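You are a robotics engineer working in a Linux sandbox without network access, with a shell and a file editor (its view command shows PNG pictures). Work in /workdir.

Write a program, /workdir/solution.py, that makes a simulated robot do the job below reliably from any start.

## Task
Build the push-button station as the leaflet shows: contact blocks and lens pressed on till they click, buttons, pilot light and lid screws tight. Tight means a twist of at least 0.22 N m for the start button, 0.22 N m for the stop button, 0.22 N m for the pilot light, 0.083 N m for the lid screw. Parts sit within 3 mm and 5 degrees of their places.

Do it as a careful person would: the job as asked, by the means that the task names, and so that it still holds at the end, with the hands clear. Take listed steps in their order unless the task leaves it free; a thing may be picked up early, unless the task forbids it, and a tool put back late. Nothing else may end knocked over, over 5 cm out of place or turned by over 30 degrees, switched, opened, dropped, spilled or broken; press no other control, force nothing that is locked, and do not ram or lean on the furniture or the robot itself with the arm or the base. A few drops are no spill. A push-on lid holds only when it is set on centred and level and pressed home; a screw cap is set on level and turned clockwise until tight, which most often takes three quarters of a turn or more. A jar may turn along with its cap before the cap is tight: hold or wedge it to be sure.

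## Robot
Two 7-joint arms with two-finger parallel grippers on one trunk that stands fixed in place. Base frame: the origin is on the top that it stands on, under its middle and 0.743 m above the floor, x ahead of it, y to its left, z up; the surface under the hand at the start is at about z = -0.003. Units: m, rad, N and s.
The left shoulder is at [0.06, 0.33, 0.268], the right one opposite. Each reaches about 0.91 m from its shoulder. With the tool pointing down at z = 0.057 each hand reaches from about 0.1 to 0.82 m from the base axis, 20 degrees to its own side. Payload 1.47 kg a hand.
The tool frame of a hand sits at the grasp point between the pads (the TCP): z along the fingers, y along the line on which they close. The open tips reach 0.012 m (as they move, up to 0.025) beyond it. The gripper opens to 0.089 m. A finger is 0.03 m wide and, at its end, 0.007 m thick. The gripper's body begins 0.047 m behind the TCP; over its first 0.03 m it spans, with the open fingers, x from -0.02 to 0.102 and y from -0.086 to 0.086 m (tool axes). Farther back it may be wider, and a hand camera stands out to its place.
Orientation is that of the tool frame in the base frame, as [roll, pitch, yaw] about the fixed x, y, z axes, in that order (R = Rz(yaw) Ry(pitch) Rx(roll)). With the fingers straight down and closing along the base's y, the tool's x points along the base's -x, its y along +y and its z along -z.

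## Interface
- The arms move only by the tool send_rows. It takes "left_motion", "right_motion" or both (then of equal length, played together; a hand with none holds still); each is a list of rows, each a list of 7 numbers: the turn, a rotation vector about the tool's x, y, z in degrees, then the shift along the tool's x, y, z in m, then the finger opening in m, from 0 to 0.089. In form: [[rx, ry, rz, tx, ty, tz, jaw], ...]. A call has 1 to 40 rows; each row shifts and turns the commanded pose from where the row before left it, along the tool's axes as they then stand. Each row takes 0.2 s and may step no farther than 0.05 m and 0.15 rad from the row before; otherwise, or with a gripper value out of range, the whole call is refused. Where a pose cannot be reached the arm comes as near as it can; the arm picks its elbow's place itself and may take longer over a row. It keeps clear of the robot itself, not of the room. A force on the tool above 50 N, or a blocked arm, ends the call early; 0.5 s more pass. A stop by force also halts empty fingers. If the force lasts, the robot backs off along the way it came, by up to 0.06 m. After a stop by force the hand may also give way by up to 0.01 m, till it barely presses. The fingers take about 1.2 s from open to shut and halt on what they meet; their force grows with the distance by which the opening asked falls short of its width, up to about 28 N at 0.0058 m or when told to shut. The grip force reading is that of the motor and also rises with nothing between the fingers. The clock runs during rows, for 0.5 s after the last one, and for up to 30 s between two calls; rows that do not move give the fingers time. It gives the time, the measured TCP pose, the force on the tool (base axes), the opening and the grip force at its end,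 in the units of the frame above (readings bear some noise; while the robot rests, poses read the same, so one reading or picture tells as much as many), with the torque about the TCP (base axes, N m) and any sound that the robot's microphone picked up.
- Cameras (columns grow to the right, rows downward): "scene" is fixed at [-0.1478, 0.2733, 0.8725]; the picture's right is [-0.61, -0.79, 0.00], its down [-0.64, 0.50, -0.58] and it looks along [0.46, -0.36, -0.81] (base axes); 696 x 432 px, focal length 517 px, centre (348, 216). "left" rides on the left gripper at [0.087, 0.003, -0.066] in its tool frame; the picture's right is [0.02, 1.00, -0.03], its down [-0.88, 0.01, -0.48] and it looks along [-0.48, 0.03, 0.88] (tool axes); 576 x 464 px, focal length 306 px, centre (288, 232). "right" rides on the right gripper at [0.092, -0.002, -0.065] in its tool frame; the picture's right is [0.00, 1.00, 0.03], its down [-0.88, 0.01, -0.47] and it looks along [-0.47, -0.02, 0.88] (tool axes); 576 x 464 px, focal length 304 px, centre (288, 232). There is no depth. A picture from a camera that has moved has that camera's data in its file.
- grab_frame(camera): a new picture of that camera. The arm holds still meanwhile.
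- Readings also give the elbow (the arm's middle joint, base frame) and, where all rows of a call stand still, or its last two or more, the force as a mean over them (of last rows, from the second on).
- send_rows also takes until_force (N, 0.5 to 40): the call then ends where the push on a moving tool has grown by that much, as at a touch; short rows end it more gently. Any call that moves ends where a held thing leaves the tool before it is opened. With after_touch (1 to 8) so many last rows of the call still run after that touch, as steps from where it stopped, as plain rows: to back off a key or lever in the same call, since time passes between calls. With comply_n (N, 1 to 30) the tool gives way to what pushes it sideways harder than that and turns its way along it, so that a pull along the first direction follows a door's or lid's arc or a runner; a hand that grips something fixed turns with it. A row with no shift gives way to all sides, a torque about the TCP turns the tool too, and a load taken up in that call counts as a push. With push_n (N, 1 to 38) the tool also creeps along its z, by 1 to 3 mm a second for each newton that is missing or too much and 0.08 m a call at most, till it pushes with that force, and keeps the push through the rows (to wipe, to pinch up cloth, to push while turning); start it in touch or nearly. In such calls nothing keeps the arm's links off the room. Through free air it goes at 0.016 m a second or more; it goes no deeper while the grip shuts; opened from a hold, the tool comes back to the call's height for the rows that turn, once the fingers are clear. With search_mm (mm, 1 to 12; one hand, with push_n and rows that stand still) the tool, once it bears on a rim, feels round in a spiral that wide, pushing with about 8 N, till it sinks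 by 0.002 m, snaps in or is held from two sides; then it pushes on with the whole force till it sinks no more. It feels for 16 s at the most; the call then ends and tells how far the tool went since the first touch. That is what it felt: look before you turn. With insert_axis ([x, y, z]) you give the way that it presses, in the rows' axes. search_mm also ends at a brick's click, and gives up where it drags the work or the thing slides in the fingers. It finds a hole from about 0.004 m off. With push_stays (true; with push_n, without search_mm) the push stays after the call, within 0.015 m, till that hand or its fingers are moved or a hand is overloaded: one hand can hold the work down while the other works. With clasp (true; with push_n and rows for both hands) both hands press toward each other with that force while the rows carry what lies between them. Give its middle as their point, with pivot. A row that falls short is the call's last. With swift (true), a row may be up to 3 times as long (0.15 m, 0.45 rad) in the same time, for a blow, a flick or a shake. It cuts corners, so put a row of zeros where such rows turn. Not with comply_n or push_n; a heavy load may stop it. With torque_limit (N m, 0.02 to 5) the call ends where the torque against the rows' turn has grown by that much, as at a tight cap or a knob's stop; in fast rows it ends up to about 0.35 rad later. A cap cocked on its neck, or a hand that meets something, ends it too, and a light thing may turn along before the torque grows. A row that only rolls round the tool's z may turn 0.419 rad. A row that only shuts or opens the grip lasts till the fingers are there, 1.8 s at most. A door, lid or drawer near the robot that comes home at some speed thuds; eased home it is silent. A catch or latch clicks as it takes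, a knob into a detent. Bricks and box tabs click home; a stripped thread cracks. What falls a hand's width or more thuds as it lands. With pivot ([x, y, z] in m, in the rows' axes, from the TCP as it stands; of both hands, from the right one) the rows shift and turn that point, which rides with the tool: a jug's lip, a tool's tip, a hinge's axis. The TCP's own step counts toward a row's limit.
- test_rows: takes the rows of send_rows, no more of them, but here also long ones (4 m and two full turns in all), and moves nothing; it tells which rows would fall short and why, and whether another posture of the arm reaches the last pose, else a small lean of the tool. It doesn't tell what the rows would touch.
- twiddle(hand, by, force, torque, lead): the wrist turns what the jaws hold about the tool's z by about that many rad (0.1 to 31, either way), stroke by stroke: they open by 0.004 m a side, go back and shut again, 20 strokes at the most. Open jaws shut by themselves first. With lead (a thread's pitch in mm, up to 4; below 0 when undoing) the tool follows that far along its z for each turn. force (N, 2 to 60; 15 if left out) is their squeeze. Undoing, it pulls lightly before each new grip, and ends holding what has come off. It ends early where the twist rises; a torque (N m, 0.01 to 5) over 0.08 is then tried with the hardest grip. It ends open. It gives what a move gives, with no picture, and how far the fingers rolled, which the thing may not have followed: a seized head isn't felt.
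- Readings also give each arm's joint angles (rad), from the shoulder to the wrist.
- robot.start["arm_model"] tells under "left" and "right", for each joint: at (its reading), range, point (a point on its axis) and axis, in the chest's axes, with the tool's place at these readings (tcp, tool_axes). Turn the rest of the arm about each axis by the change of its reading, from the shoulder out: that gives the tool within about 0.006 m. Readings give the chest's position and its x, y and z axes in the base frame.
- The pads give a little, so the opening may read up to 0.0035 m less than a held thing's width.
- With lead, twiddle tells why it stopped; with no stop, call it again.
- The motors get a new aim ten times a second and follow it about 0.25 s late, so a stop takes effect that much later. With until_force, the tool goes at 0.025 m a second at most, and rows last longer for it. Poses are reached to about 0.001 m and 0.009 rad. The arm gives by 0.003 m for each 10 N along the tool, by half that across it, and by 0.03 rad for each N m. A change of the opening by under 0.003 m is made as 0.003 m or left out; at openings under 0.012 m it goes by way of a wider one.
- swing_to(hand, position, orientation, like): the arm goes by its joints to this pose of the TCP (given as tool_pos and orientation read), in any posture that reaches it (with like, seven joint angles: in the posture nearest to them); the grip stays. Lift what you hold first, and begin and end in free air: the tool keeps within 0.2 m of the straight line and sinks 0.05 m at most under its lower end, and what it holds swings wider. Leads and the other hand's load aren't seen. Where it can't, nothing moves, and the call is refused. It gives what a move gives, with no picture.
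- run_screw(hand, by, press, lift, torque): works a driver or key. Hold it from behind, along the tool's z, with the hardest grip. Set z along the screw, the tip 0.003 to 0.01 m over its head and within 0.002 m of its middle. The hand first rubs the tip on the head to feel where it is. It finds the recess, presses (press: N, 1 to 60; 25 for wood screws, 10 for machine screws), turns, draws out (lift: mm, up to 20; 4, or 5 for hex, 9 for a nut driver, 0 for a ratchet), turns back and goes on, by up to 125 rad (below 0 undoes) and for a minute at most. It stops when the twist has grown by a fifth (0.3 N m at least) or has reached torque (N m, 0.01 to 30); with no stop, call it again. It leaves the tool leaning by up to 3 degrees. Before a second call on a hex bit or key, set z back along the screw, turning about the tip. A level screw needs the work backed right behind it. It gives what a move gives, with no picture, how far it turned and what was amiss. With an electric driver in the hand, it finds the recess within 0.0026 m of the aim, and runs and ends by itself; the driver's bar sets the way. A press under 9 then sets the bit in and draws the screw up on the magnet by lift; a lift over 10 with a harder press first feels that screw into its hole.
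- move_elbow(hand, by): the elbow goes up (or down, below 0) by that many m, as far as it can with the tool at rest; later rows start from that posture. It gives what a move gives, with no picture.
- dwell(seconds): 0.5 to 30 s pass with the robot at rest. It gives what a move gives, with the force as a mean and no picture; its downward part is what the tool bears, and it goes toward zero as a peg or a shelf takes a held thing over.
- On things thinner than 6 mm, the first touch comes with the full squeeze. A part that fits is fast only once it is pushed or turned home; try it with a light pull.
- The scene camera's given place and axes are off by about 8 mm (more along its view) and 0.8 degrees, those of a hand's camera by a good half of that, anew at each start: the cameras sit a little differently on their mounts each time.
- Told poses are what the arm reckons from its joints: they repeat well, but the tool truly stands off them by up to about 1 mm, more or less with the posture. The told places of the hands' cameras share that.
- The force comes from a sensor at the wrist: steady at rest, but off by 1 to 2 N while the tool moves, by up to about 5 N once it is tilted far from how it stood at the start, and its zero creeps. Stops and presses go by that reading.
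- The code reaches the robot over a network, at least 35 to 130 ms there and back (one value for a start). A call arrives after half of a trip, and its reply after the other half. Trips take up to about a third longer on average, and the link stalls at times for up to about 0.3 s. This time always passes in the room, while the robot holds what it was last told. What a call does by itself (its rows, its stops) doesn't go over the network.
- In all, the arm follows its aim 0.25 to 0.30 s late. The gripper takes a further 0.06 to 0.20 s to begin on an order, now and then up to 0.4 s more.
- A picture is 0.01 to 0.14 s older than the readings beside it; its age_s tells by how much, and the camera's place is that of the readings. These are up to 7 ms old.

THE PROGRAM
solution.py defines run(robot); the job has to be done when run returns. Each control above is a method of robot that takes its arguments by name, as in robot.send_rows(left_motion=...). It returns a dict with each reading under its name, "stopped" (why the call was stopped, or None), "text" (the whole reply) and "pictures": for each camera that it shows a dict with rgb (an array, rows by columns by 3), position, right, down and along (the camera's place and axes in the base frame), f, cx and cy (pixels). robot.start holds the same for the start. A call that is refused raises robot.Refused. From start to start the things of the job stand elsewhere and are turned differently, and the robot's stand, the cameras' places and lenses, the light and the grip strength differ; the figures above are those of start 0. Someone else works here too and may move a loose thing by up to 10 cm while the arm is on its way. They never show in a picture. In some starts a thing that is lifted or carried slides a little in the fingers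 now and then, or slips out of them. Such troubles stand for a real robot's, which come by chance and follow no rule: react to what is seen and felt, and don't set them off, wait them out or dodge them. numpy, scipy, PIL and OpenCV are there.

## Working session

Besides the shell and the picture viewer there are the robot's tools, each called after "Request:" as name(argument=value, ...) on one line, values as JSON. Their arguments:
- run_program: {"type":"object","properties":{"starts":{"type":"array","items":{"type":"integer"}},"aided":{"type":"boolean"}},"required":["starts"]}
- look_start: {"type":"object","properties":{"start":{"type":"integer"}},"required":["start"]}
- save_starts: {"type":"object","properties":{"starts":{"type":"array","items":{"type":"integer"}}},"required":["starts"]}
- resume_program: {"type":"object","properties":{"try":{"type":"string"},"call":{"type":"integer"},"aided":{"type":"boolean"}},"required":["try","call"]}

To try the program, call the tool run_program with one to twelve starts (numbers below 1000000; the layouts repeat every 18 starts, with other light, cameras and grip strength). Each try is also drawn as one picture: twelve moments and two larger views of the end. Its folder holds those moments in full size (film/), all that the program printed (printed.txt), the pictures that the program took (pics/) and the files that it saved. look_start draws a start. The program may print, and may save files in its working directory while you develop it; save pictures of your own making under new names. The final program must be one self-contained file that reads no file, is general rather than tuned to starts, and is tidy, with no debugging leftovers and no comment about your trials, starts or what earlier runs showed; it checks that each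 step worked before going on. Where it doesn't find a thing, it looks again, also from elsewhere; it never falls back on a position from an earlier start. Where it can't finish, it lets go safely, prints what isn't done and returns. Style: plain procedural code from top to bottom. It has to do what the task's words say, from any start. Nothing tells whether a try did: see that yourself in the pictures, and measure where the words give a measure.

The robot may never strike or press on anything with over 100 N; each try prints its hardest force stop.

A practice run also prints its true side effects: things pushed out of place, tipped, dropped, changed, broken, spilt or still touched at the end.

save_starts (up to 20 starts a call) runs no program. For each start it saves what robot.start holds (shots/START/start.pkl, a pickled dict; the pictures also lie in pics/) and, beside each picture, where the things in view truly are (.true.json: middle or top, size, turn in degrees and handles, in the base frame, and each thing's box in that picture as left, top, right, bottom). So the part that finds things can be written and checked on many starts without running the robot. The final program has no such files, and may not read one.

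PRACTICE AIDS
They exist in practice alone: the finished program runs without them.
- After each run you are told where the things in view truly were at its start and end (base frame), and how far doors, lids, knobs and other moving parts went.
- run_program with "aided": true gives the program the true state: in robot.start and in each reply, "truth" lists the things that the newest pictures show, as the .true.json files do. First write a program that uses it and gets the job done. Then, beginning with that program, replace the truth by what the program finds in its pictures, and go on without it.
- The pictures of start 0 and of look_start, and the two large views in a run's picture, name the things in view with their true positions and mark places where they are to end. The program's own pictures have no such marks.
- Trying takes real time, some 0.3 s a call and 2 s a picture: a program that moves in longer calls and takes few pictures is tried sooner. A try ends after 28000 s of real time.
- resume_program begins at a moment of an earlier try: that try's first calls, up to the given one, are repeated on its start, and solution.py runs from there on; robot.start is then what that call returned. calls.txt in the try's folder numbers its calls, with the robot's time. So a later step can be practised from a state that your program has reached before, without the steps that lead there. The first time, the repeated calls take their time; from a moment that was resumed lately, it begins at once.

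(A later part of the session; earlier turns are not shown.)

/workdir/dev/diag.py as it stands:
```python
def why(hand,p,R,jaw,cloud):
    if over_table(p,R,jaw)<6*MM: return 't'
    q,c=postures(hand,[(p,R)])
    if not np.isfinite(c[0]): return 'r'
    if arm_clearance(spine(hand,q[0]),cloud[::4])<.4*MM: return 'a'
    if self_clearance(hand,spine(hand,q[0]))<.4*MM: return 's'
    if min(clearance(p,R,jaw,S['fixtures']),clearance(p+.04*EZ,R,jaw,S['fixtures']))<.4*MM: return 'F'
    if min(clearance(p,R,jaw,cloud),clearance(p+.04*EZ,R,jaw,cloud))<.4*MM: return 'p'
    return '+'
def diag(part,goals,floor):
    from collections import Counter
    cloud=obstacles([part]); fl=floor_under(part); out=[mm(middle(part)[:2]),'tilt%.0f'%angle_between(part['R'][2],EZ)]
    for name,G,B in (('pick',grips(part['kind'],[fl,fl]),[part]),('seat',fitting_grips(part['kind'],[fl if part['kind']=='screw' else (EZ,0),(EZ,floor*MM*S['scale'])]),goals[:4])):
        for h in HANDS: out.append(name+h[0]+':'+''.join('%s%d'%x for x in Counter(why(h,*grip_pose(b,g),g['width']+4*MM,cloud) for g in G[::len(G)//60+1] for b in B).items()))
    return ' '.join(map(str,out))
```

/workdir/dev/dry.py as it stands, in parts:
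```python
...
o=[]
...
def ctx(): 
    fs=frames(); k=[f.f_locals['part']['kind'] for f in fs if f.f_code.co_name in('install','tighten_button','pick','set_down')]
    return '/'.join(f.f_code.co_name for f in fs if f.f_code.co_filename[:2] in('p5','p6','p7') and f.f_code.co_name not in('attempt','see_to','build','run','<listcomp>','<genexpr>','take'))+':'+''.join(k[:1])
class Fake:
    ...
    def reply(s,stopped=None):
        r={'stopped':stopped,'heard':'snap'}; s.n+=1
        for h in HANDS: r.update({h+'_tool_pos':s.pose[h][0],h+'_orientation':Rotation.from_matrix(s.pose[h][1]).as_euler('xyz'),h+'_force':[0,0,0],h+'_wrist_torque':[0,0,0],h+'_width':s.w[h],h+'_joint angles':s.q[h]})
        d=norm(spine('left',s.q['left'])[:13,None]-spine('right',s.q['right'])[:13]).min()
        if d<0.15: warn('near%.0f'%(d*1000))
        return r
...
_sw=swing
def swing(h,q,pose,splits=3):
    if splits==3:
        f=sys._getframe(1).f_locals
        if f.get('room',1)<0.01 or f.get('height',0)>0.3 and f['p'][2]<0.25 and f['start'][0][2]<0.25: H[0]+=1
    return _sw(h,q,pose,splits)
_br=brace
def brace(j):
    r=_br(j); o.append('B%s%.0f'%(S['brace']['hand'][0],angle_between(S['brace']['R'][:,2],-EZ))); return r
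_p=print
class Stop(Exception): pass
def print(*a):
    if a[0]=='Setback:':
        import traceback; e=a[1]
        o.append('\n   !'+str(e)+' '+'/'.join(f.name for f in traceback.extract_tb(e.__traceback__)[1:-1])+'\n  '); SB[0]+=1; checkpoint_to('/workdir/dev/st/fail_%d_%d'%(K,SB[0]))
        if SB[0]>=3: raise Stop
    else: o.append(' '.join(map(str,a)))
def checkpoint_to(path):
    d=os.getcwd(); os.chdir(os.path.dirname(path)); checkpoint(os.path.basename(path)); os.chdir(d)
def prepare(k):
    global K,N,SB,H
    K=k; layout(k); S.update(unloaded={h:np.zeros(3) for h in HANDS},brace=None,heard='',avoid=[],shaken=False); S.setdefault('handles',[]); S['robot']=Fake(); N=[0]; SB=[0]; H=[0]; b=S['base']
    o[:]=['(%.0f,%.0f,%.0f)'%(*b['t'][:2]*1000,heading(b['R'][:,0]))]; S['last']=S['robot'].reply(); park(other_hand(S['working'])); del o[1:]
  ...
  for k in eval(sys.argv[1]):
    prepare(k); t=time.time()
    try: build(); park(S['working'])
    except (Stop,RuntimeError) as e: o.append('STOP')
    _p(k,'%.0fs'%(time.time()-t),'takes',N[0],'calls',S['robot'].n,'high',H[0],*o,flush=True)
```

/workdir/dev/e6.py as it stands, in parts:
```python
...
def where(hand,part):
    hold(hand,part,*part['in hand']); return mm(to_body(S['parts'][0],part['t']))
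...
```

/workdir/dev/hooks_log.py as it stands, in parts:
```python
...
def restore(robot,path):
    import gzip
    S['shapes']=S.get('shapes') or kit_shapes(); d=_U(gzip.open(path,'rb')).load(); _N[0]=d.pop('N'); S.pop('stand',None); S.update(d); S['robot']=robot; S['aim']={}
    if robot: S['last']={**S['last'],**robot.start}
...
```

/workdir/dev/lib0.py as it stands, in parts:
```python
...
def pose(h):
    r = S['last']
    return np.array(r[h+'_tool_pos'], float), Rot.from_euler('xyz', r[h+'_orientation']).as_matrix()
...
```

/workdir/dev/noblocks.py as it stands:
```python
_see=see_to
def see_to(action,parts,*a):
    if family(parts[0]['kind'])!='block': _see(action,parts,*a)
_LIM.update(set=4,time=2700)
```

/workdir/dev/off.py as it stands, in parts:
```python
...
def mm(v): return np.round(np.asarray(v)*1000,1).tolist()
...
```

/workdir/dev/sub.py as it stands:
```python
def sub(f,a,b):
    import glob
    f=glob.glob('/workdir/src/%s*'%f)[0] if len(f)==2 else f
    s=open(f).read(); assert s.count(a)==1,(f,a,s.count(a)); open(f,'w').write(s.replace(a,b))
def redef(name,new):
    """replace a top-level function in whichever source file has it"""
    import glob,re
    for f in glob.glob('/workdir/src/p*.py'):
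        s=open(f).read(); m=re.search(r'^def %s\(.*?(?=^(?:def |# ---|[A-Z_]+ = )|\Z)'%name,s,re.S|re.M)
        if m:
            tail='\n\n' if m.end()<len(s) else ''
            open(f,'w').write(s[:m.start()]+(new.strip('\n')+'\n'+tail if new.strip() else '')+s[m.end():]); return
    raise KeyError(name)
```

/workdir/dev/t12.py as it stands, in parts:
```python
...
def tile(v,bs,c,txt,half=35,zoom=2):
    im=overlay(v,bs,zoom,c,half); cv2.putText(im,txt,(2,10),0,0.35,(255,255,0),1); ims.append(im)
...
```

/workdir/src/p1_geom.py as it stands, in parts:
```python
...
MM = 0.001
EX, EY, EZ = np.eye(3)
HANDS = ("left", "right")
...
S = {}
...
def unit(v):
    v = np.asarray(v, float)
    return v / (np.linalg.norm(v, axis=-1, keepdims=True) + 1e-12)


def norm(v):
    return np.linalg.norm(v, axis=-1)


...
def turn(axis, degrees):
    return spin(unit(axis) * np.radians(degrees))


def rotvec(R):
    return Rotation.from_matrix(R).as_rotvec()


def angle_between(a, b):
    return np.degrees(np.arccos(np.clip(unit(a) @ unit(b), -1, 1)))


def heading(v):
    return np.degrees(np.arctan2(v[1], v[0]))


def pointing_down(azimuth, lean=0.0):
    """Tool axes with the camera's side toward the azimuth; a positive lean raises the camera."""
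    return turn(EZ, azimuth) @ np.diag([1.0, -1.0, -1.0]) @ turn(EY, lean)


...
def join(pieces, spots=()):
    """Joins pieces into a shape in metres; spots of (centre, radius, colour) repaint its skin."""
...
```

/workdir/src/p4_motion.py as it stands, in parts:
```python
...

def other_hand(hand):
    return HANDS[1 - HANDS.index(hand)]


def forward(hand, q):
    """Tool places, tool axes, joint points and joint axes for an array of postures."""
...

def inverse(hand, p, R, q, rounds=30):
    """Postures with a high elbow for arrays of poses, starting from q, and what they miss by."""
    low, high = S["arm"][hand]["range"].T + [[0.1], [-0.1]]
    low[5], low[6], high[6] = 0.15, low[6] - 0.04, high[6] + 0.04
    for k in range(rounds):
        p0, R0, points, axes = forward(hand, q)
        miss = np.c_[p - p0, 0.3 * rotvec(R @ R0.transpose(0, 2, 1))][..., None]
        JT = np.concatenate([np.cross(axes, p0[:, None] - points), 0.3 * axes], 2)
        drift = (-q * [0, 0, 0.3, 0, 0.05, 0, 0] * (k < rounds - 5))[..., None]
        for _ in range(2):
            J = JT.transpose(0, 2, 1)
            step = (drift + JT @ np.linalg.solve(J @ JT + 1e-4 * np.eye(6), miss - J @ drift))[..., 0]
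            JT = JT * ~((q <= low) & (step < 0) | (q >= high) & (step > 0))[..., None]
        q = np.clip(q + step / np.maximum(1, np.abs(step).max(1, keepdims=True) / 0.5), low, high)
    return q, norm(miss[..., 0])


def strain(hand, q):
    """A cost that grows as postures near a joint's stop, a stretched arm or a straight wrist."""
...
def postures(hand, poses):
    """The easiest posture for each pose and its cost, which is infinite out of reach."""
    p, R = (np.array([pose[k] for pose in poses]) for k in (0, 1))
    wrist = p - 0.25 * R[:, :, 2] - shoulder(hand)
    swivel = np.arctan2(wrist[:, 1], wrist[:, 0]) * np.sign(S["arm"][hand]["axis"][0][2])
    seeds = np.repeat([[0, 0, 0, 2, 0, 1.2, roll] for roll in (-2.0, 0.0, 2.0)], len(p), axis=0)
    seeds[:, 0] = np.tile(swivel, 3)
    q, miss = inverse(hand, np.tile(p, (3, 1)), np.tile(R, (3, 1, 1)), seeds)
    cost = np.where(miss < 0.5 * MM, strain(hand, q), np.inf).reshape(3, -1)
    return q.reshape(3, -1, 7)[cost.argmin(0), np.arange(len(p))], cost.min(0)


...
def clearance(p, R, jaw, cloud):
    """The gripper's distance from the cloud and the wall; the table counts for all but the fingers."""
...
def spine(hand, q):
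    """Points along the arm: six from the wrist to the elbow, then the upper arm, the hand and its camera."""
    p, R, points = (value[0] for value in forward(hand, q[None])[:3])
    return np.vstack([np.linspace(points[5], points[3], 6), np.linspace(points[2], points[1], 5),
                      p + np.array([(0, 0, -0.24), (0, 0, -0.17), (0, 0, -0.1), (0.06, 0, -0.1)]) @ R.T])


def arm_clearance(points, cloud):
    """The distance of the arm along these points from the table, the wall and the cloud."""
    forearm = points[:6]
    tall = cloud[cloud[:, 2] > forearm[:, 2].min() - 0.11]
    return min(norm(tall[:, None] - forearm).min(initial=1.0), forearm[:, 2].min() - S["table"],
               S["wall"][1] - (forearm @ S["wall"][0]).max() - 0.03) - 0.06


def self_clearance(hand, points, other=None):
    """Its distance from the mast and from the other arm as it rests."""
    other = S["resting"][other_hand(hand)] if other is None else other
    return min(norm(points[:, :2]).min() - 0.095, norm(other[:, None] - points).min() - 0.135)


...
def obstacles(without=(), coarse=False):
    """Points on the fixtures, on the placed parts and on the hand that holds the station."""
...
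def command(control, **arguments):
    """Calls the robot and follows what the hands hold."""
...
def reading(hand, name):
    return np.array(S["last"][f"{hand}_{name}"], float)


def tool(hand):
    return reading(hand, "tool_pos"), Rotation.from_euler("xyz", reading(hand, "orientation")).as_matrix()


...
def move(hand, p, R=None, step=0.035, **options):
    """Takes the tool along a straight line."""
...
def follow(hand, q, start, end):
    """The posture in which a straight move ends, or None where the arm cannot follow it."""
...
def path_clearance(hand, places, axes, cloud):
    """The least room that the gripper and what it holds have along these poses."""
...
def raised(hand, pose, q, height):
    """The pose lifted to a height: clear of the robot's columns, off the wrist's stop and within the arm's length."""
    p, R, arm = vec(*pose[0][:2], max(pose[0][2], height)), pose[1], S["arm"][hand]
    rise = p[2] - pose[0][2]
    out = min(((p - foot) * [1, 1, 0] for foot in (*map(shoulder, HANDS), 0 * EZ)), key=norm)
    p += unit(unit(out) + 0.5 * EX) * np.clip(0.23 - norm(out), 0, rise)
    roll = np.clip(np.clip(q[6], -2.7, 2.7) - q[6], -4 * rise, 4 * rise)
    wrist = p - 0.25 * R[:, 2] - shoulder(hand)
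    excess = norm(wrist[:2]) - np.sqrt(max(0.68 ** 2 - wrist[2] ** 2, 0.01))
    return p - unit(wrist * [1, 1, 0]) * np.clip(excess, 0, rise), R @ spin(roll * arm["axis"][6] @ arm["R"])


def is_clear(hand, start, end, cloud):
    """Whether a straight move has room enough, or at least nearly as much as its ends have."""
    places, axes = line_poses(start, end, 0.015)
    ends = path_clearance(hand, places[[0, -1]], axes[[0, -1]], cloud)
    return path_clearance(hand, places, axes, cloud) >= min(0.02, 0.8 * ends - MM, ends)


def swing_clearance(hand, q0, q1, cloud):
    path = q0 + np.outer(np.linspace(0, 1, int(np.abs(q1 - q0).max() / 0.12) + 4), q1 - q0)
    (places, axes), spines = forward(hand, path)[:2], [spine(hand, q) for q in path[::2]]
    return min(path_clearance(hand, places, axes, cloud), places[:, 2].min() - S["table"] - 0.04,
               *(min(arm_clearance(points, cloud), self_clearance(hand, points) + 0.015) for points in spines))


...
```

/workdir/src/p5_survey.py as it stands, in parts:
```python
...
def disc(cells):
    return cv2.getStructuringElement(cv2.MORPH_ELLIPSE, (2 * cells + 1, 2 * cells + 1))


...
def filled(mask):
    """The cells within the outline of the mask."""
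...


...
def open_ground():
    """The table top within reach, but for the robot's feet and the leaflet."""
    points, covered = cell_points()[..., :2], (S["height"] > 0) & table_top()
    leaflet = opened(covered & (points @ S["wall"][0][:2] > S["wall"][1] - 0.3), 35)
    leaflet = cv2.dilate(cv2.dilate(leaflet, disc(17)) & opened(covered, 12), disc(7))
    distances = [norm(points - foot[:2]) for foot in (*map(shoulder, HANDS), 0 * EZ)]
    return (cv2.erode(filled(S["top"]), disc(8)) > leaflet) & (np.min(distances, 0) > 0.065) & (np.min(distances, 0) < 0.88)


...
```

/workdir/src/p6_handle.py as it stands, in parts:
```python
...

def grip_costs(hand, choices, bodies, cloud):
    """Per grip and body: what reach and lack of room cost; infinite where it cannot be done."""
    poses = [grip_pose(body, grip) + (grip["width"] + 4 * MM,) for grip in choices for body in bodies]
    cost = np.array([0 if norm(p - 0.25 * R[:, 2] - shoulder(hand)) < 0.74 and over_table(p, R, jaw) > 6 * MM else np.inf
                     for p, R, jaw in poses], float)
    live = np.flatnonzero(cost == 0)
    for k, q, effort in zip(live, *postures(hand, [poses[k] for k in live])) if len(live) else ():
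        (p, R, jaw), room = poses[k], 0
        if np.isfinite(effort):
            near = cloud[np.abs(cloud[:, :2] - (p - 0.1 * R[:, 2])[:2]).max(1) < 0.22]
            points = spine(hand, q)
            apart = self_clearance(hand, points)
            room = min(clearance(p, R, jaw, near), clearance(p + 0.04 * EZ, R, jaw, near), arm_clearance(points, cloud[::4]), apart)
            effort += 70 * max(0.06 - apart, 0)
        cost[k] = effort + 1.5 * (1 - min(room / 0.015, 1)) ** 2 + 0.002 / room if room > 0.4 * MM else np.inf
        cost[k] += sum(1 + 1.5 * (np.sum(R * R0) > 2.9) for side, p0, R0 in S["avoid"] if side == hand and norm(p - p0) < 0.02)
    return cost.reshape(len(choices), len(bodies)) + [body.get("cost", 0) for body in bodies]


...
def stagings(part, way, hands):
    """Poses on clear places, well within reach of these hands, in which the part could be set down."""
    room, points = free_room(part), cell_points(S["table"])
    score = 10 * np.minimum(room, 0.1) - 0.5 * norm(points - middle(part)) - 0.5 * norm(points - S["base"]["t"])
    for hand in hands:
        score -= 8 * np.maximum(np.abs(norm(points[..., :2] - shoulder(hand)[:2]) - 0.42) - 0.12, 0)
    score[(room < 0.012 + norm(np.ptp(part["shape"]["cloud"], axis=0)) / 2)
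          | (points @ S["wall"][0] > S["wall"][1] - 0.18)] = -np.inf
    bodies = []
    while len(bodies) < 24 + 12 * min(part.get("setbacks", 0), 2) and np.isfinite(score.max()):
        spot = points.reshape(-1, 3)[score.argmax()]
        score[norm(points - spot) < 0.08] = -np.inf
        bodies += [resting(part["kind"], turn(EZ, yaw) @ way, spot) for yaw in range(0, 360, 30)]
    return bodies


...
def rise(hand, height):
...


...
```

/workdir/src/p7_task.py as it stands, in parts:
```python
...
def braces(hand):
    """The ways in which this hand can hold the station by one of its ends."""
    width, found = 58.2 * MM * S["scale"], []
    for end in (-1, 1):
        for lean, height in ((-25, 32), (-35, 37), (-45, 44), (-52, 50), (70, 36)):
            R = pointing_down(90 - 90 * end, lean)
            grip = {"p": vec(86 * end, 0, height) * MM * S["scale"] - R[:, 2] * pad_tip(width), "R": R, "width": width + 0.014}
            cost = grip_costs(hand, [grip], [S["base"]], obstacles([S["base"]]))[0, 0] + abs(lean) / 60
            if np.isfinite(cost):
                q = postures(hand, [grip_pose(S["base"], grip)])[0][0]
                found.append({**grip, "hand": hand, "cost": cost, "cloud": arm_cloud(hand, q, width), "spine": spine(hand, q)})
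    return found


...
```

```bash
cd /workdir && python - <<'E'
s=open('/workdir/dev/dry.py').read()
s=s.replace("_br=brace\n",'''_fly=fly
def fly(hand,p,R):
    if _fly(hand,p,R): return True
    cloud,start,q0=obstacles(coarse=True),tool(hand),reading(hand,'joint angles'); q1=postures(hand,[(p,R)])[0][0]; w=[]
    for height in (0.09,0.15,0.25,0.39):
        a,b=raised(hand,start,q0,S['table']+height),raised(hand,(p,R),q1,S['table']+height); qa,qb=follow(hand,q0,start,a),follow(hand,q1,(p,R),b)
        if qb is None: w.append('qb'); continue
        x='qa,'*(qa is None); qa=q0 if qa is None else qa
        path=np.linspace(qa,qb,20); P,A=forward(hand,path)[:2]; sp=[spine(hand,q) for q in path]
        pc=[path_clearance(hand,[u],[v],cloud) for u,v in zip(P,A)]; ac=[arm_clearance(u,cloud) for u in sp]; sc=[self_clearance(hand,u)+.015 for u in sp]
        for n,c in (('p',pc),('a',ac),('s',sc),('z',P[:,2]-S['table']-.04)):
            if min(c)<0.005: x+='%s%.0f@%d,'%(n,min(c)*1000,np.argmin(c))
        w.append(x+'up,'*(not is_clear(hand,start,a,cloud))+'down'*(not is_clear(hand,b,(p,R),cloud)))
    o.append('\\n   FLY %s %s lean%.0f -> %s lean%.0f %s %s\\n  '%(hand,mm(start[0]),angle_between(start[1][:,2],-EZ),mm(p),angle_between(R[:,2],-EZ),' | '.join(w),ctx()))
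    S['flyargs']=(hand,p,R); checkpoint_to('/workdir/dev/st/fly_%d'%K)
    if sys._getframe(1).f_code.co_name=='park':
        S['robot'].q[hand]=q1; S['robot'].pose[hand]=(p,R); S['last']=S['robot'].reply(); return True
    return False
_br=brace
''')
open('/workdir/dev/dry.py','w').write(s)
E
export OMP_NUM_THREADS=1 OPENBLAS_NUM_THREADS=1; (timeout 500 python dev/dry.py "[0,8,4]" > dev/a.out 2>&1 &  timeout 500 python dev/dry.py "[1,14,2]" > dev/b.out 2>&1; wait); cat dev/a.out dev/b.out | grep -v '^ *$'| cut -c1-600
```

```text
0 73s takes 27 calls 566 high 0 (338,-104,-98) base:0.7l ->(270,-10,-90) green block:10.3l 
   FLY left [154.0, -124.8, 80.0] lean64 -> [136.6, 763.3, 348.1] lean0 p-5@7, | p-0@7, | qa,p-8@8, | qa,p-10@8, fetch/install:green block
   white block:9.9l 
   FLY left [153.6, -88.1, 81.1] lean72 -> [136.6, 763.3, 348.1] lean0 p-4@5, | qa,p-4@5, | qa,p-4@5, | qa,p-4@5, fetch/install:white block
   miss5@descend/pick/fetch/install:pilot button Br35 Bl25 Bl35 screw:3.2r screw:3.6r 
   !the station cannot be held tighten_screws/brace/brace
   !the station cannot be held tighten_screws/brace/brace
   !the station cannot be held tighten_screws/brace/brace
   STOP
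8 151s takes 33 calls 612 high 5 (313,-190,-76) base:4.4l ->(250,130,-100) green block:9.5l 
   FLY left [213.3, -83.1, 82.3] lean72 -> [136.3, 763.4, 348.0] lean0 p-56@7, | p-46@7, | p-34@8, | p-40@8, fetch/install:green block
   [clear green block 1.0 15s] 
   FLY left [251.8, 115.4, 111.9] lean0 -> [94.6, 82.2, 85.5] lean74 qb | qb | qb | qb pick/fetch/install:white block
   !the left arm did not get through install/fetch/take/take/pick/travel
   white block:10.7l base:0.6r ->(300,0,-90) 
   FLY left [136.3, 763.4, 348.0] lean0 -> [216.8, -341.5, 103.7] lean0 p-78@10, | p-60@10, | p-40@11, | p2@10, pick/fetch/install:pilot button
   !the left arm did not get through install/fetch/take/take/pick/travel
   Br25 Bl25 Bl35 screw:5.2r 
   FLY right [136.5, -763.2, 348.0] lean0 -> [126.0, -562.8, 84.6] lean72 qb | qb | qb | qb pick/fetch/install:screw
   !the right arm did not get through install/fetch/take/take/pick/travel
   STOP
4 97s takes 28 calls 565 high 2 (285,-188,9) base:3.2l ->(220,-110,-90) green block:10.2r [clear red block 2.6 12s] red block:10.8r near146@pick/fetch/install:blue block base:1.2l ->(230,-10,-90) miss4@pick/fetch/install:white plate miss8@descend/pick/fetch/install:white plate miss5@brace/tighten_button:start button Br25 Bl25 
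   FLY left [230.0, 96.5, 98.8] lean25 -> [230.0, 106.2, 99.2] lean35 qb | qb | qb | qb brace/tighten_button:stop button
   !the left arm did not get through tighten_button/brace/brace/travel
   FLY right [136.3, -763.2, 347.9] lean0 -> [230.0, -126.2, 99.2] lean35 qb | qb | qb | qb brace/tighten_button:stop button
   !the right arm did not get through tighten_button/brace/brace/travel
   FLY left [136.5, 763.4, 347.9] lean0 -> [230.0, 106.2, 98.3] lean35 qb | qb | qb | qb brace/tighten_button:stop button
   !the left arm did not get through tighten_button/brace/brace/travel
   STOP
1 108s takes 30 calls 628 high 12 (314,86,-81) miss5@pick/fetch/install:green block [clear green block 2.8 11s] red block:9.6l [clear white grommet 3.5 11s] 
   FLY right [432.0, 363.9, 88.9] lean31 -> [136.7, -763.3, 348.0] lean0 p-116@7, | p-108@7, | p-83@7, | p-39@7, fetch/install:white grommet
   stop button:9.1r 
   FLY left [197.4, 49.4, 79.7] lean0 -> [186.0, 72.1, 74.1] lean80 qb | qb | qb | qb set_down/fetch/install:stop button
   !the left arm did not get through install/fetch/set_down/travel
   Br25 Bl35 Br35 screw:7.0r screw:4.5l screw:4.3l 
   !the station cannot be held tighten_screws/brace/brace
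   !the station cannot be held tighten_screws/brace/brace
   STOP
14 75s takes 10 calls 130 high 3 (282,-101,-81) [clear green block 1.9 19s] 
   FLY left [136.6, 763.4, 348.0] lean0 -> [347.9, -30.8, 87.4] lean12 p-17@11, | p-10@11, | p-4@15, | p1@11, pick/fetch/install:green block
   !the left arm did not get through install/fetch/take/take/pick/travel
   red block:9.3l 
   FLY left [283.5, -87.4, 107.8] lean0 -> [24.7, 218.3, 89.4] lean34 p-4@7,a-7@12,s-74@12, | p-4@8,s-74@14, | p-4@10,s-75@17, | s-75@17,down pick/fetch/install:red block
   !the left arm did not get through install/fetch/take/take/pick/travel
   red block:10.7l 
   FLY left [283.5, -87.4, 157.8] lean0 -> [24.7, 218.3, 89.4] lean34 p-4@7,s-73@12, | p-4@8,s-74@14, | p-4@10,s-75@17, | s-75@17,down pick/fetch/install:red block
   !the left arm did not get through install/fetch/take/take/pick/travel
   STOP
2 47s takes 6 calls 73 high 0 (236,-36,175) base:1.1l ->(250,-10,100) [clear green block 1.3 11s] 
   FLY left [136.3, 763.2, 347.9] lean0 -> [260.1, -281.0, 89.3] lean0 p-100@10, | p-98@11, | p-88@11, | p-46@10, pick/fetch/install:green block
   !the left arm did not get through install/fetch/take/take/pick/travel
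   [clear green block 2.3 12s] 
   FLY left [136.3, 763.2, 347.9] lean0 -> [248.1, -263.5, 88.9] lean0 p-88@10, | p-84@10, | p-79@10, | p-46@10, pick/fetch/install:green block
   !the left arm did not get through install/fetch/take/take/pick/travel
   FLY left [136.3, 763.2, 347.9] lean0 -> [334.1, -211.3, 89.6] lean0 p-85@11, | p-78@11, | p-71@11, | p-49@11, pick/fetch/install:red block
   !the left arm did not get through install/fetch/take/take/pick/travel
   STOP
```

```bash
cd /workdir && python - <<'E'
exec(open('dev/sub.py').read())
sub('p4','''def inverse(hand, p, R, q, rounds=30):
    """Postures with a high elbow for arrays of poses, starting from q, and what they miss by."""
    low, high = S["arm"][hand]["range"].T + [[0.1], [-0.1]]
    low[5], low[6], high[6] = 0.15, low[6] - 0.04, high[6] + 0.04
''','''def inverse(hand, p, R, q, rounds=30, margin=0.02):
    """Postures with a high elbow for arrays of poses, starting from q, and what they miss by."""
    low, high = S["arm"][hand]["range"].T + [[margin], [-margin]]
    low[5] = 2 * margin
''')
sub('p4','''    q, miss = inverse(hand, np.tile(p, (3, 1)), np.tile(R, (3, 1, 1)), seeds)
    cost = np.where(miss < 0.5 * MM, strain(hand, q), np.inf).reshape(3, -1)
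    return q.reshape(3, -1, 7)[cost.argmin(0), np.arange(len(p))], cost.min(0)
''','''    q, miss = inverse(hand, np.tile(p, (3, 1)), np.tile(R, (3, 1, 1)), seeds, margin=0.08)
    cost = (strain(hand, q) + (miss > 0.5 * MM) * (100 + 1000 * miss)).reshape(3, -1)
    return q.reshape(3, -1, 7)[cost.argmin(0), np.arange(len(p))], np.where(cost.min(0) < 100, cost.min(0), np.inf)
''')
sub('p4','''    out = min(((p - foot) * [1, 1, 0] for foot in (*map(shoulder, HANDS), 0 * EZ)), key=norm)
    p += unit(unit(out) + 0.5 * EX) * np.clip(0.23 - norm(out), 0, rise)
''','''    outs = p + np.clip(0.23 - from_columns(p), 0, rise) * np.array([turn(EZ, azimuth)[:, 0] for azimuth in range(-60, 61, 20)])
    p = outs[np.argmax(from_columns(outs) + 0.3 * outs[:, 0])]
''')
sub('p4','''def other_hand(hand):''','''def from_columns(points):
    """The level distance from the nearest of the shoulders and the mast between them."""
    return np.min([norm(points[..., :2] - foot[:2]) for foot in (*map(shoulder, HANDS), 0 * EZ)], 0)


def other_hand(hand):''')
sub('p5','''    distances = [norm(points - foot[:2]) for foot in (*map(shoulder, HANDS), 0 * EZ)]
    return (cv2.erode(filled(S["top"]), disc(8)) > leaflet) & (np.min(distances, 0) > 0.065) & (np.min(distances, 0) < 0.88)''',
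'''    return (cv2.erode(filled(S["top"]), disc(8)) > leaflet) & (from_columns(points) > 0.065) & (from_columns(points) < 0.88)''')
redef('fly','''def swing_route(hand, q0, q1, cloud, room):
    """The postures by which the arm gets from one to the other: directly, or drawn in on the way."""
    for share in (1, 0.5, 0.7, 0.3):
        via = q0 + share * (q1 - q0)
        if share < 1:
            via[1:6] = -0.45, 0, 2.15, 0, 1.44
        if swing_clearance(hand, q0, via, cloud) > room and (share == 1 or swing_clearance(hand, via, q1, cloud) > room):
            return [via, q1][share == 1:]
    return []


def fly(hand, p, R):
    cloud, start, q0 = obstacles(coarse=True), tool(hand), reading(hand, "joint angles")
    q1 = postures(hand, [(p, R)])[0][0]
    if norm(p - start[0]) < 0.15 and norm(rotvec(start[1].T @ R)) < 0.6:
        q = follow(hand, q0, start, (p, R))
        if q is not None and np.abs(q - q1).max() < 0.5 and is_clear(hand, start, (p, R), cloud):
            return not move(hand, p, R)["stopped"]
    for room, height in itertools.product((0.018, 0.004), (0.09, 0.12, 0.15, 0.19, 0.25, 0.32, 0.39)):
        over_start, over_goal = raised(hand, start, q0, S["table"] + height), raised(hand, (p, R), q1, S["table"] + height)
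        qa, qb = follow(hand, q0, start, over_start), follow(hand, q1, (p, R), over_goal)
        route = [] if qb is None else swing_route(hand, q0 if qa is None else qa, qb, cloud, room)
        if route and is_clear(hand, start, over_start, cloud) and is_clear(hand, over_goal, (p, R), cloud):
            return ((norm(over_start[0] - start[0]) < 5 * MM or not move(hand, *over_start)["stopped"])
                    and all(swing(hand, q, over_goal if q is route[-1] else None) for q in route)
                    and (norm(over_goal[0] - p) < 2 * MM or not move(hand, p, R)["stopped"]) and norm(tool(hand)[0] - p) < 0.01)
    return False
''')
redef('swing','''def swing(hand, q, pose=None, splits=3):
    """Goes by the joints to a posture. A wide arc is done in halves, so that the robot does not cut it short."""
    path = np.linspace(reading(hand, "joint angles"), q, 9)
    places, axes = forward(hand, path)[:2]
    chord, pose = np.linspace(places[0], places[-1], 30), pose or (places[-1], axes[-1])
    if not splits or norm(places[:, None] - chord).min(1).max() < 0.12 and places[:, 2].min() > chord[:, 2].min() - 0.035:
        try:
            command("swing_to", hand=hand, position=pose[0].tolist(), like=q.tolist(),
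                    orientation=Rotation.from_matrix(pose[1]).as_euler("xyz").tolist())
            S["aim"][hand] = pose
            return not S["last"]["stopped"]
        except S["robot"].Refused:
            splits = min(splits, 1)
    return splits > 0 and swing(hand, path[4], None, splits - 1) and swing(hand, q, pose, splits - 1)
''')
sub('p4','''        route = [] if qb is None else swing_route(hand, q0 if qa is None else qa, qb, cloud, room)
        if route and''','''        stages = [] if qb is None else swing_route(hand, q0 if qa is None else qa, qb, cloud, room)
        if stages and''')
sub('p4','''if q is route[-1] else None) for q in route)''','''if q is stages[-1] else None) for q in stages)''')
sub('p6','''    for k, q, effort in zip(live, *postures(hand, [poses[k] for k in live])) if len(live) else ():
        (p, R, jaw), room = poses[k], 0
''','''    for k, q, effort in zip(live, *lifting_postures(hand, [poses[k] for k in live])) if len(live) else ():
        (p, R, jaw), room = poses[k], 0
''')
sub('p6','''def grip_costs(''','''def lifting_postures(hand, poses):
    """Postures and their costs for poses from which the hand also has to rise."""
    q, cost = postures(hand, poses)
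    p, R = forward(hand, q)[:2]
    return q, np.where(inverse(hand, p + 0.065 * EZ, R, q, 6)[1] < 0.5 * MM, cost, np.inf)


def grip_costs(''')
s=open('/workdir/dev/dry.py').read()
s=s.replace("def swing(h,q,pose,splits=3):\n    if splits==3:\n        f=sys._getframe(1).f_locals","def swing(h,q,pose=None,splits=3):\n    if splits==3:\n        f=sys._getframe(2).f_locals")
s=s.replace("    r=_br(j); o.append(","""    try: r=_br(j)
    except RuntimeError as e:
        if 'held' in str(e):
            for hand in {x[0] for x in j}:
                w=[]; cloud=obstacles([S['base']]); jobs=[(P,*postures(hand,P)) for h,P in j if h==hand]
                w.append([(int(np.isfinite(c).sum()),round(1000*min(clearance(p,R,.045,cloud) for p,R in P))) for P,q,c in jobs])
                for op in braces(other_hand(hand)):
                    rooms=[np.min([[clearance(p,R,.045,op['cloud']),arm_clearance(spine(hand,q),op['cloud']),self_clearance(hand,spine(hand,q),op['spine'][:13])] for q,(p,R) in zip(Q,P)],0) for P,Q,c in jobs if np.isfinite(c).mean()>.8]
                    w.append((round(op['p'][0]*1000),round(angle_between(op['R'][:,2],-EZ)),rooms and np.round(1000*max(rooms,key=min)).tolist()))
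                o.append('\\n   BRACE %s %s'%(hand,w))
        raise
    o.append(""")
open('/workdir/dev/dry.py','w').write(s)
E
export OMP_NUM_THREADS=1 OPENBLAS_NUM_THREADS=1; (timeout 570 python dev/dry.py "[0,8,4]" > dev/a.out 2>&1 &  timeout 570 python dev/dry.py "[1,14,2]" > dev/b.out 2>&1; wait); cat dev/a.out dev/b.out | grep -v '^ *$'| uniq | cut -c1-500
```

```text
0 73s takes 27 calls 555 high 0 (338,-104,-98) base:0.7l ->(270,-10,-90) green block:10.3l white block:9.9l Br35 Bl25 Bl35 screw:3.2r screw:3.6r 
   BRACE right [[(24, 36)], (-92, 25, [-4.0, 114.0, -62.0]), (-95, 35, [-4.0, 125.0, -60.0]), (-98, 45, [-4.0, 149.0, -35.0]), (-100, 52, [4.0, 166.0, -10.0]), (-65, 70, [-4.0, 4.0, -91.0]), (92, 25, [-4.0, -26.0, -113.0]), (95, 35, [-4.0, -13.0, -124.0]), (98, 45, [-4.0, 2.0, -108.0]), (100, 52, [-4.0, 30.0, -102.0]), (65, 70, [-4.0, 69.0, -82.0])] 
   !the station cannot be held tighten_screws/brace/brace
   BRACE right [[(24, 36)], (-92, 25, [-4.0, 114.0, -62.0]), (-95, 35, [-4.0, 125.0, -60.0]), (-98, 45, [-4.0, 149.0, -35.0]), (-100, 52, [4.0, 166.0, -10.0]), (-65, 70, [-4.0, 4.0, -91.0]), (92, 25, [-4.0, -26.0, -113.0]), (95, 35, [-4.0, -13.0, -124.0]), (98, 45, [-4.0, 2.0, -108.0]), (100, 52, [-4.0, 30.0, -102.0]), (65, 70, [-4.0, 69.0, -82.0])] 
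   !the station cannot be held tighten_screws/brace/brace
   BRACE right [[(24, 36)], (-92, 25, [-4.0, 114.0, -62.0]), (-95, 35, [-4.0, 125.0, -60.0]), (-98, 45, [-4.0, 149.0, -35.0]), (-100, 52, [4.0, 166.0, -10.0]), (-65, 70, [-4.0, 4.0, -91.0]), (92, 25, [-4.0, -26.0, -113.0]), (95, 35, [-4.0, -13.0, -124.0]), (98, 45, [-4.0, 2.0, -108.0]), (100, 52, [-4.0, 30.0, -102.0]), (65, 70, [-4.0, 69.0, -82.0])] 
   !the station cannot be held tighten_screws/brace/brace
   STOP
8 145s takes 33 calls 663 high 0 (313,-190,-76) base:4.4l ->(250,130,-100) green block:9.5l [clear green block 1.0 15s] [clear white block 1.9 13s] base:0.6r ->(300,0,-90) Br25 Bl25 Bl35 screw:6.8r screw:3.1l screw:4.3r 
   BRACE right [[(24, 36)], (-101, 25, [-4.0, 113.0, -52.0]), (-104, 35, [-4.0, 125.0, -47.0]), (-106, 45, [-4.0, 144.0, -24.0]), (-108, 52, [9.0, 157.0, -1.0]), (-75, 70, [-4.0, 17.0, -66.0]), (101, 25, [-4.0, -12.0, -118.0]), (104, 35, [-4.0, 2.0, -112.0]), (106, 45, [-4.0, 21.0, -99.0]), (108, 52, [-4.0, 52.0, -80.0]), (75, 70, [-4.0, 64.0, -86.0])] 
   !the station cannot be held tighten_screws/brace/brace
   BRACE right [[(24, 36)], (-101, 25, [-4.0, 113.0, -52.0]), (-104, 35, [-4.0, 125.0, -47.0]), (-106, 45, [-4.0, 144.0, -24.0]), (-108, 52, [9.0, 157.0, -1.0]), (-75, 70, [-4.0, 17.0, -66.0]), (101, 25, [-4.0, -12.0, -118.0]), (104, 35, [-4.0, 2.0, -112.0]), (106, 45, [-4.0, 21.0, -99.0]), (108, 52, [-4.0, 52.0, -80.0]), (75, 70, [-4.0, 64.0, -86.0])] 
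   !the station cannot be held tighten_screws/brace/brace
   BRACE right [[(24, 36)], (-101, 25, [-4.0, 113.0, -52.0]), (-104, 35, [-4.0, 125.0, -47.0]), (-106, 45, [-4.0, 144.0, -24.0]), (-108, 52, [9.0, 157.0, -1.0]), (-75, 70, [-4.0, 17.0, -66.0]), (101, 25, [-4.0, -12.0, -118.0]), (104, 35, [-4.0, 2.0, -112.0]), (106, 45, [-4.0, 21.0, -99.0]), (108, 52, [-4.0, 52.0, -80.0]), (75, 70, [-4.0, 64.0, -86.0])] 
   !the station cannot be held tighten_screws/brace/brace
   STOP
4 110s takes 32 calls 658 high 0 (285,-188,9) base:3.2l ->(220,-110,-90) green block:10.2r [clear red block 2.6 11s] red block:10.8r near146@pick/fetch/install:blue block base:1.2l ->(230,-10,-90) Br25 Bl25 Bl35 screw:3.6r [clear screw 6.1 3s] screw:6.1l screw:5.5r screw:3.1l 
   BRACE right [[(24, 36)], (-89, 25, [-4.0, 110.0, -69.0]), (-92, 35, [-4.0, 123.0, -67.0]), (-95, 45, [-4.0, 148.0, -40.0]), (-97, 52, [3.0, 167.0, -14.0]), (-61, 70, [-4.0, -14.0, -107.0]), (89, 25, [-4.0, -41.0, -120.0]), (92, 35, [-4.0, -33.0, -119.0]), (95, 45, [-4.0, -21.0, -106.0]), (97, 52, [-4.0, 1.0, -117.0]), (61, 70, [-4.0, 62.0, -84.0])] 
   !the station cannot be held tighten_screws/brace/brace
   BRACE right [[(24, 36)], (-89, 25, [-4.0, 110.0, -69.0]), (-92, 35, [-4.0, 123.0, -67.0]), (-95, 45, [-4.0, 148.0, -40.0]), (-97, 52, [3.0, 167.0, -14.0]), (-61, 70, [-4.0, -14.0, -107.0]), (89, 25, [-4.0, -41.0, -120.0]), (92, 35, [-4.0, -33.0, -119.0]), (95, 45, [-4.0, -21.0, -106.0]), (97, 52, [-4.0, 1.0, -117.0]), (61, 70, [-4.0, 62.0, -84.0])] 
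   !the station cannot be held tighten_screws/brace/brace
   BRACE right [[(24, 36)], (-89, 25, [-4.0, 110.0, -69.0]), (-92, 35, [-4.0, 123.0, -67.0]), (-95, 45, [-4.0, 148.0, -40.0]), (-97, 52, [3.0, 167.0, -14.0]), (-61, 70, [-4.0, -14.0, -107.0]), (89, 25, [-4.0, -41.0, -120.0]), (92, 35, [-4.0, -33.0, -119.0]), (95, 45, [-4.0, -21.0, -106.0]), (97, 52, [-4.0, 1.0, -117.0]), (61, 70, [-4.0, 62.0, -84.0])] 
   !the station cannot be held tighten_screws/brace/brace
   STOP
1 104s takes 29 calls 611 high 5 (314,86,-81) [clear green block 2.8 11s] red block:9.6l [clear white grommet 3.5 11s] stop button:9.5r Br25 Bl35 Br35 screw:7.0r screw:4.5l screw:4.3l 
   BRACE right [[(24, 36)], (-100, 25, [-4.0, 110.0, -54.0]), (-103, 35, [-4.0, 120.0, -49.0]), (-105, 45, [-4.0, 132.0, -26.0]), (-107, 52, [7.0, 141.0, -6.0]), (-74, 70, [-4.0, -19.0, -88.0]), (100, 25, [-4.0, -42.0, -122.0]), (103, 35, [-4.0, -39.0, -121.0]), (105, 45, [-4.0, -32.0, -101.0]), (74, 70, [-4.0, 22.0, -102.0])] 
   !the station cannot be held tighten_screws/brace/brace
   BRACE right [[(24, 36)], (-100, 25, [-4.0, 110.0, -54.0]), (-103, 35, [-4.0, 120.0, -49.0]), (-105, 45, [-4.0, 132.0, -26.0]), (-107, 52, [7.0, 141.0, -6.0]), (-74, 70, [-4.0, -19.0, -88.0]), (100, 25, [-4.0, -42.0, -122.0]), (103, 35, [-4.0, -39.0, -121.0]), (105, 45, [-4.0, -32.0, -101.0]), (74, 70, [-4.0, 22.0, -102.0])] 
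   !the station cannot be held tighten_screws/brace/brace
   BRACE right [[(24, 36)], (-100, 25, [-4.0, 110.0, -54.0]), (-103, 35, [-4.0, 120.0, -49.0]), (-105, 45, [-4.0, 132.0, -26.0]), (-107, 52, [7.0, 141.0, -6.0]), (-74, 70, [-4.0, -19.0, -88.0]), (100, 25, [-4.0, -42.0, -122.0]), (103, 35, [-4.0, -39.0, -121.0]), (105, 45, [-4.0, -32.0, -101.0]), (74, 70, [-4.0, 22.0, -102.0])] 
   !the station cannot be held tighten_screws/brace/brace
   STOP
14 203s takes 35 calls 674 high 3 (282,-101,-81) [clear green block 1.9 19s] green block:9.2r red block:9.3l 
   FLY left [283.5, -87.4, 107.8] lean0 -> [24.7, 218.3, 89.4] lean34 p-4@7,a-7@12,s-74@12, | p-4@9,s-65@15, | p-4@14,s-34@18, | s-35@17,down pick/fetch/install:red block
   !the left arm did not get through install/fetch/take/take/pick/travel
   red block:10.7l 
   FLY left [283.5, -87.4, 157.8] lean0 -> [24.7, 218.3, 89.4] lean34 p-4@7,s-73@12, | p-4@9,s-65@15, | p-4@14,s-34@18, | s-35@17,down pick/fetch/install:red block
   !the left arm did not get through install/fetch/take/take/pick/travel
   [clear red block 4.7 9s] red block:10.8l base:0.7l ->(280,-20,-90) [clear white plate 3.8 5s] Br25 Bl25 Bl35 screw:3.7l screw:8.1l screw:4.1r 
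   BRACE right [[(24, 36)], (-96, 25, [-4.0, 117.0, -58.0]), (-99, 35, [-4.0, 128.0, -55.0]), (-102, 45, [-4.0, 153.0, -31.0]), (-103, 52, [7.0, 167.0, -7.0]), (-69, 70, [-4.0, 17.0, -77.0]), (96, 25, [-4.0, -18.0, -118.0]), (99, 35, [-4.0, 0.0, -122.0]), (102, 45, [-4.0, 21.0, -108.0]), (103, 52, [-4.0, 58.0, -88.0]), (69, 70, [-4.0, 73.0, -83.0])] 
   !the station cannot be held tighten_screws/brace/brace
   STOP
2 215s takes 37 calls 744 high 0 (236,-36,175) base:1.1l ->(250,-10,100) [clear green block 1.3 12s] red block:9.2l [clear red block 5.1 8s] 
   FLY left [79.7, -216.4, 77.1] lean55 -> [4.0, 154.0, 67.3] lean55 p-6@7,a-55@10,s-70@8, | p-5@4,a-7@8,s-74@10, | p-6@7,s-77@10, | p-2@6,s-76@11, set_down/fetch/install:red block
   !the left arm did not get through install/fetch/set_down/travel
   [clear red block 5.1 9s] 
   FLY left [79.7, -216.4, 77.1] lean55 -> [-74.0, 178.0, 67.3] lean55 p-7@6,a-52@11,s-66@7, | p-5@6,a-21@8,s-76@8, | p-6@4,s-60@9, | p-2@6,s-56@8, set_down/fetch/install:red block
   !the left arm did not get through install/fetch/set_down/travel
   [clear blue block 1.8 10s] [clear blue block 1.6 9s] [clear red block 3.7 8s] red block:9.6r [clear white grommet 4.5 15s] white grommet:10.8l [clear red plate 3.2 2s] Bl25 Br35 Br35 screw:7.7r screw:3.8l screw:2.9r 
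   BRACE right [[(24, 36)], (-97, 25, [-4.0, -40.0, -114.0]), (-100, 35, [-4.0, -45.0, -109.0]), (-103, 45, [-4.0, -12.0, -115.0]), (-105, 52, [-4.0, 26.0, -120.0]), (-71, 70, [-4.0, 56.0, -109.0]), (97, 25, [-4.0, 115.0, -69.0]), (100, 35, [-4.0, 125.0, -67.0]), (71, 70, [-4.0, -16.0, -112.0])] 
   !the station cannot be held tighten_screws/brace/brace
   STOP
```

```bash
cd /workdir && ls runs | tr '\n' ' '; grep -h -B2 -A1 "run_screw" runs/03[123]_start*/log.txt | cut -c1-420; cat runs/032_start0/calls.txt | tail -22 | cut -c1-200; ls runs/032_start0/film
```

```text
002_start1 003_start0 004_start0 005_start0 006_start14 006_start4 007_start0 008_start0 009_start1 009_start11 009_start12 009_start13 009_start14 009_start17 009_start2 009_start3 009_start4 009_start5 009_start6 009_start7 010_start0 010_start11 011_start0 012_start0 013_start0 014_start0 015_start0 016_start0 017_start0 018_start0 019_start0 020_start0 021_start0 022_start0 023_start0 024_start0 025_start0 026_start0 027_start0 028_start0 029_start0 030_start0 031_start0 032_start0 033_start0 034_start1 034_start2 034_start3 034_start4 034_start5 034_start6 034_start7 034_start8 034_start9 035_start0 035_start10 035_start11 035_start12 035_start13 035_start14 035_start15 035_start16 035_start17 036_start14 037_start0 037_start13 037_start14 037_start8 038_start0 039_start0 039_start1 039_start13 039_start14 039_start8 040_start0 040_start1 040_start13 040_start14 040_start4 040_start8 256 snap right 42
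   # [0.5, 1.2, 159.0] 0.73029353106545
257 425.5/183 run_screw r 0 {'by': 40, 'press': 10, 'lift': 4, 'torque': 0.11} [339.6, -196.5, 223.2] F [0.0, 0.5, -1.0] T [-0.07, -0.01, 0.0] w 0.0284 g 27.9 q [-0.2, -0.6, 0.5, 2.5, 0.3, 1.2, 3.0] turned: 5.253
   # [92.5, 12.4, 68.5]
--
   # [-0.9, 0.8, 159.7] 0.626370449704697
   # station [0.0, 0.1, -0.1] [-0.01  0.    0.07] 0.6745192309178507
259 464.4/271 run_screw r 0 {'by': 40, 'press': 10, 'lift': 4, 'torque': 0.11} [342.9, -197.1, 216.3] F [0.2, 0.8, 0.3] T [-0.11, 0.04, -0.01] w 0.0284 g 28.3 q [-0.1, -0.6, 0.5, 2.6, 0.3, 1.2, 2.2] turned: 13.107 stopped: the twist has grown
   # [93.8, 17.8, 60.6]
256 351.7 s grab_frame
257 425.5 s run_screw
258 425.6 s grab_frame
259 464.4 s run_screw
260 464.4 s grab_frame
261 465.5 s send_rows
262 465.6 s grab_frame
263 465.7 s grab_frame
264 469.8 s swing_to
265 469.8 s grab_frame
266 470.7 s send_rows
267 474.8 s send_rows
268 474.9 s grab_frame
269 476.5 s send_rows
270 478.1 s send_rows
271 478.1 s grab_frame
272 479.3 s send_rows
273 480.7 s send_rows
274 481.6 s send_rows
275 483.6 s swing_to
276 485.0 s send_rows
277 485.0 s grab_frame
00_323s.png
01_323s.png
02_340s.png
03_340s.png
04_340s.png
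05_426s.png
06_426s.png
07_464s.png
08_464s.png
09_464s.png
10_485s.png
11_485s.png
```

```bash
cd /workdir && python - <<'E'
exec(open('dev/sub.py').read())
sub('p7','''        for lean, height in ((-25, 32), (-35, 37), (-45, 44), (-52, 50), (70, 36)):
            R = pointing_down(90 - 90 * end, lean)
''','''        for lean, height in ((-25, 32), (-35, 37), (-45, 44), (-53, 51), (68, 40), (78, 40)):
            R = pointing_down(90 + 90 * end * np.sign(lean), lean)
''')
sub('p6','''          | (points @ S["wall"][0] > S["wall"][1] - 0.18)] = -np.inf''','''          | (points @ S["wall"][0] > S["wall"][1] - 0.18) | (points[..., 0] < 0.15)] = -np.inf''')
s=open('/workdir/dev/dry.py').read()
s=s.replace("        if SB[0]>=3: raise Stop","        if SB[0]>=3 or 'held' in str(e): raise Stop")
s=s.replace("_p=print\n","""_see=see_to
def see_to(action,parts,*a):
    if action is tighten_button: checkpoint_to('/workdir/dev/st/btn_%d'%K)
    _see(action,parts,*a)
_p=print
""")
s=s.replace("    prepare(k); t=time.time()\n","""    prepare(k); t=time.time()
    if len(sys.argv)>2:
        restore(None,'/workdir/dev/st/btn_%d.gz'%k); S['robot']=Fake(); S['steps']=S['steps'][4:]; b=S['base']; o.append('(%.0f,%.0f,%.0f)'%(*b['t'][:2]*1000,heading(b['R'][:,0])))
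""")
open('/workdir/dev/dry.py','w').write(s)
E
cat > dry.sh <<'E'
#!/bin/bash
cd /workdir; export OMP_NUM_THREADS=1 OPENBLAS_NUM_THREADS=1
python dev/dry.py "$1" $3 > dev/a.out 2>&1 & python dev/dry.py "$2" $3 > dev/b.out 2>&1; wait; cat dev/a.out dev/b.out | grep -v '^ *$'| uniq | sed -E 's/ (block|grommet|plate|button)/_\1/g; s/green_block/Gb/g; s/red_block/Rb/g; s/white_block/Wb/g; s/blue_block/Bb/g; s/\.0,/,/g;s/\.0\]/]/g'| cut -c1-520
E
chmod +x dry.sh; ./dry.sh "range(0,18,2)" "range(1,18,2)"
```

```text
Still running in the background as job /tmp/bash_jobs.1000/ec4de8857b7f (pid 6177).
```

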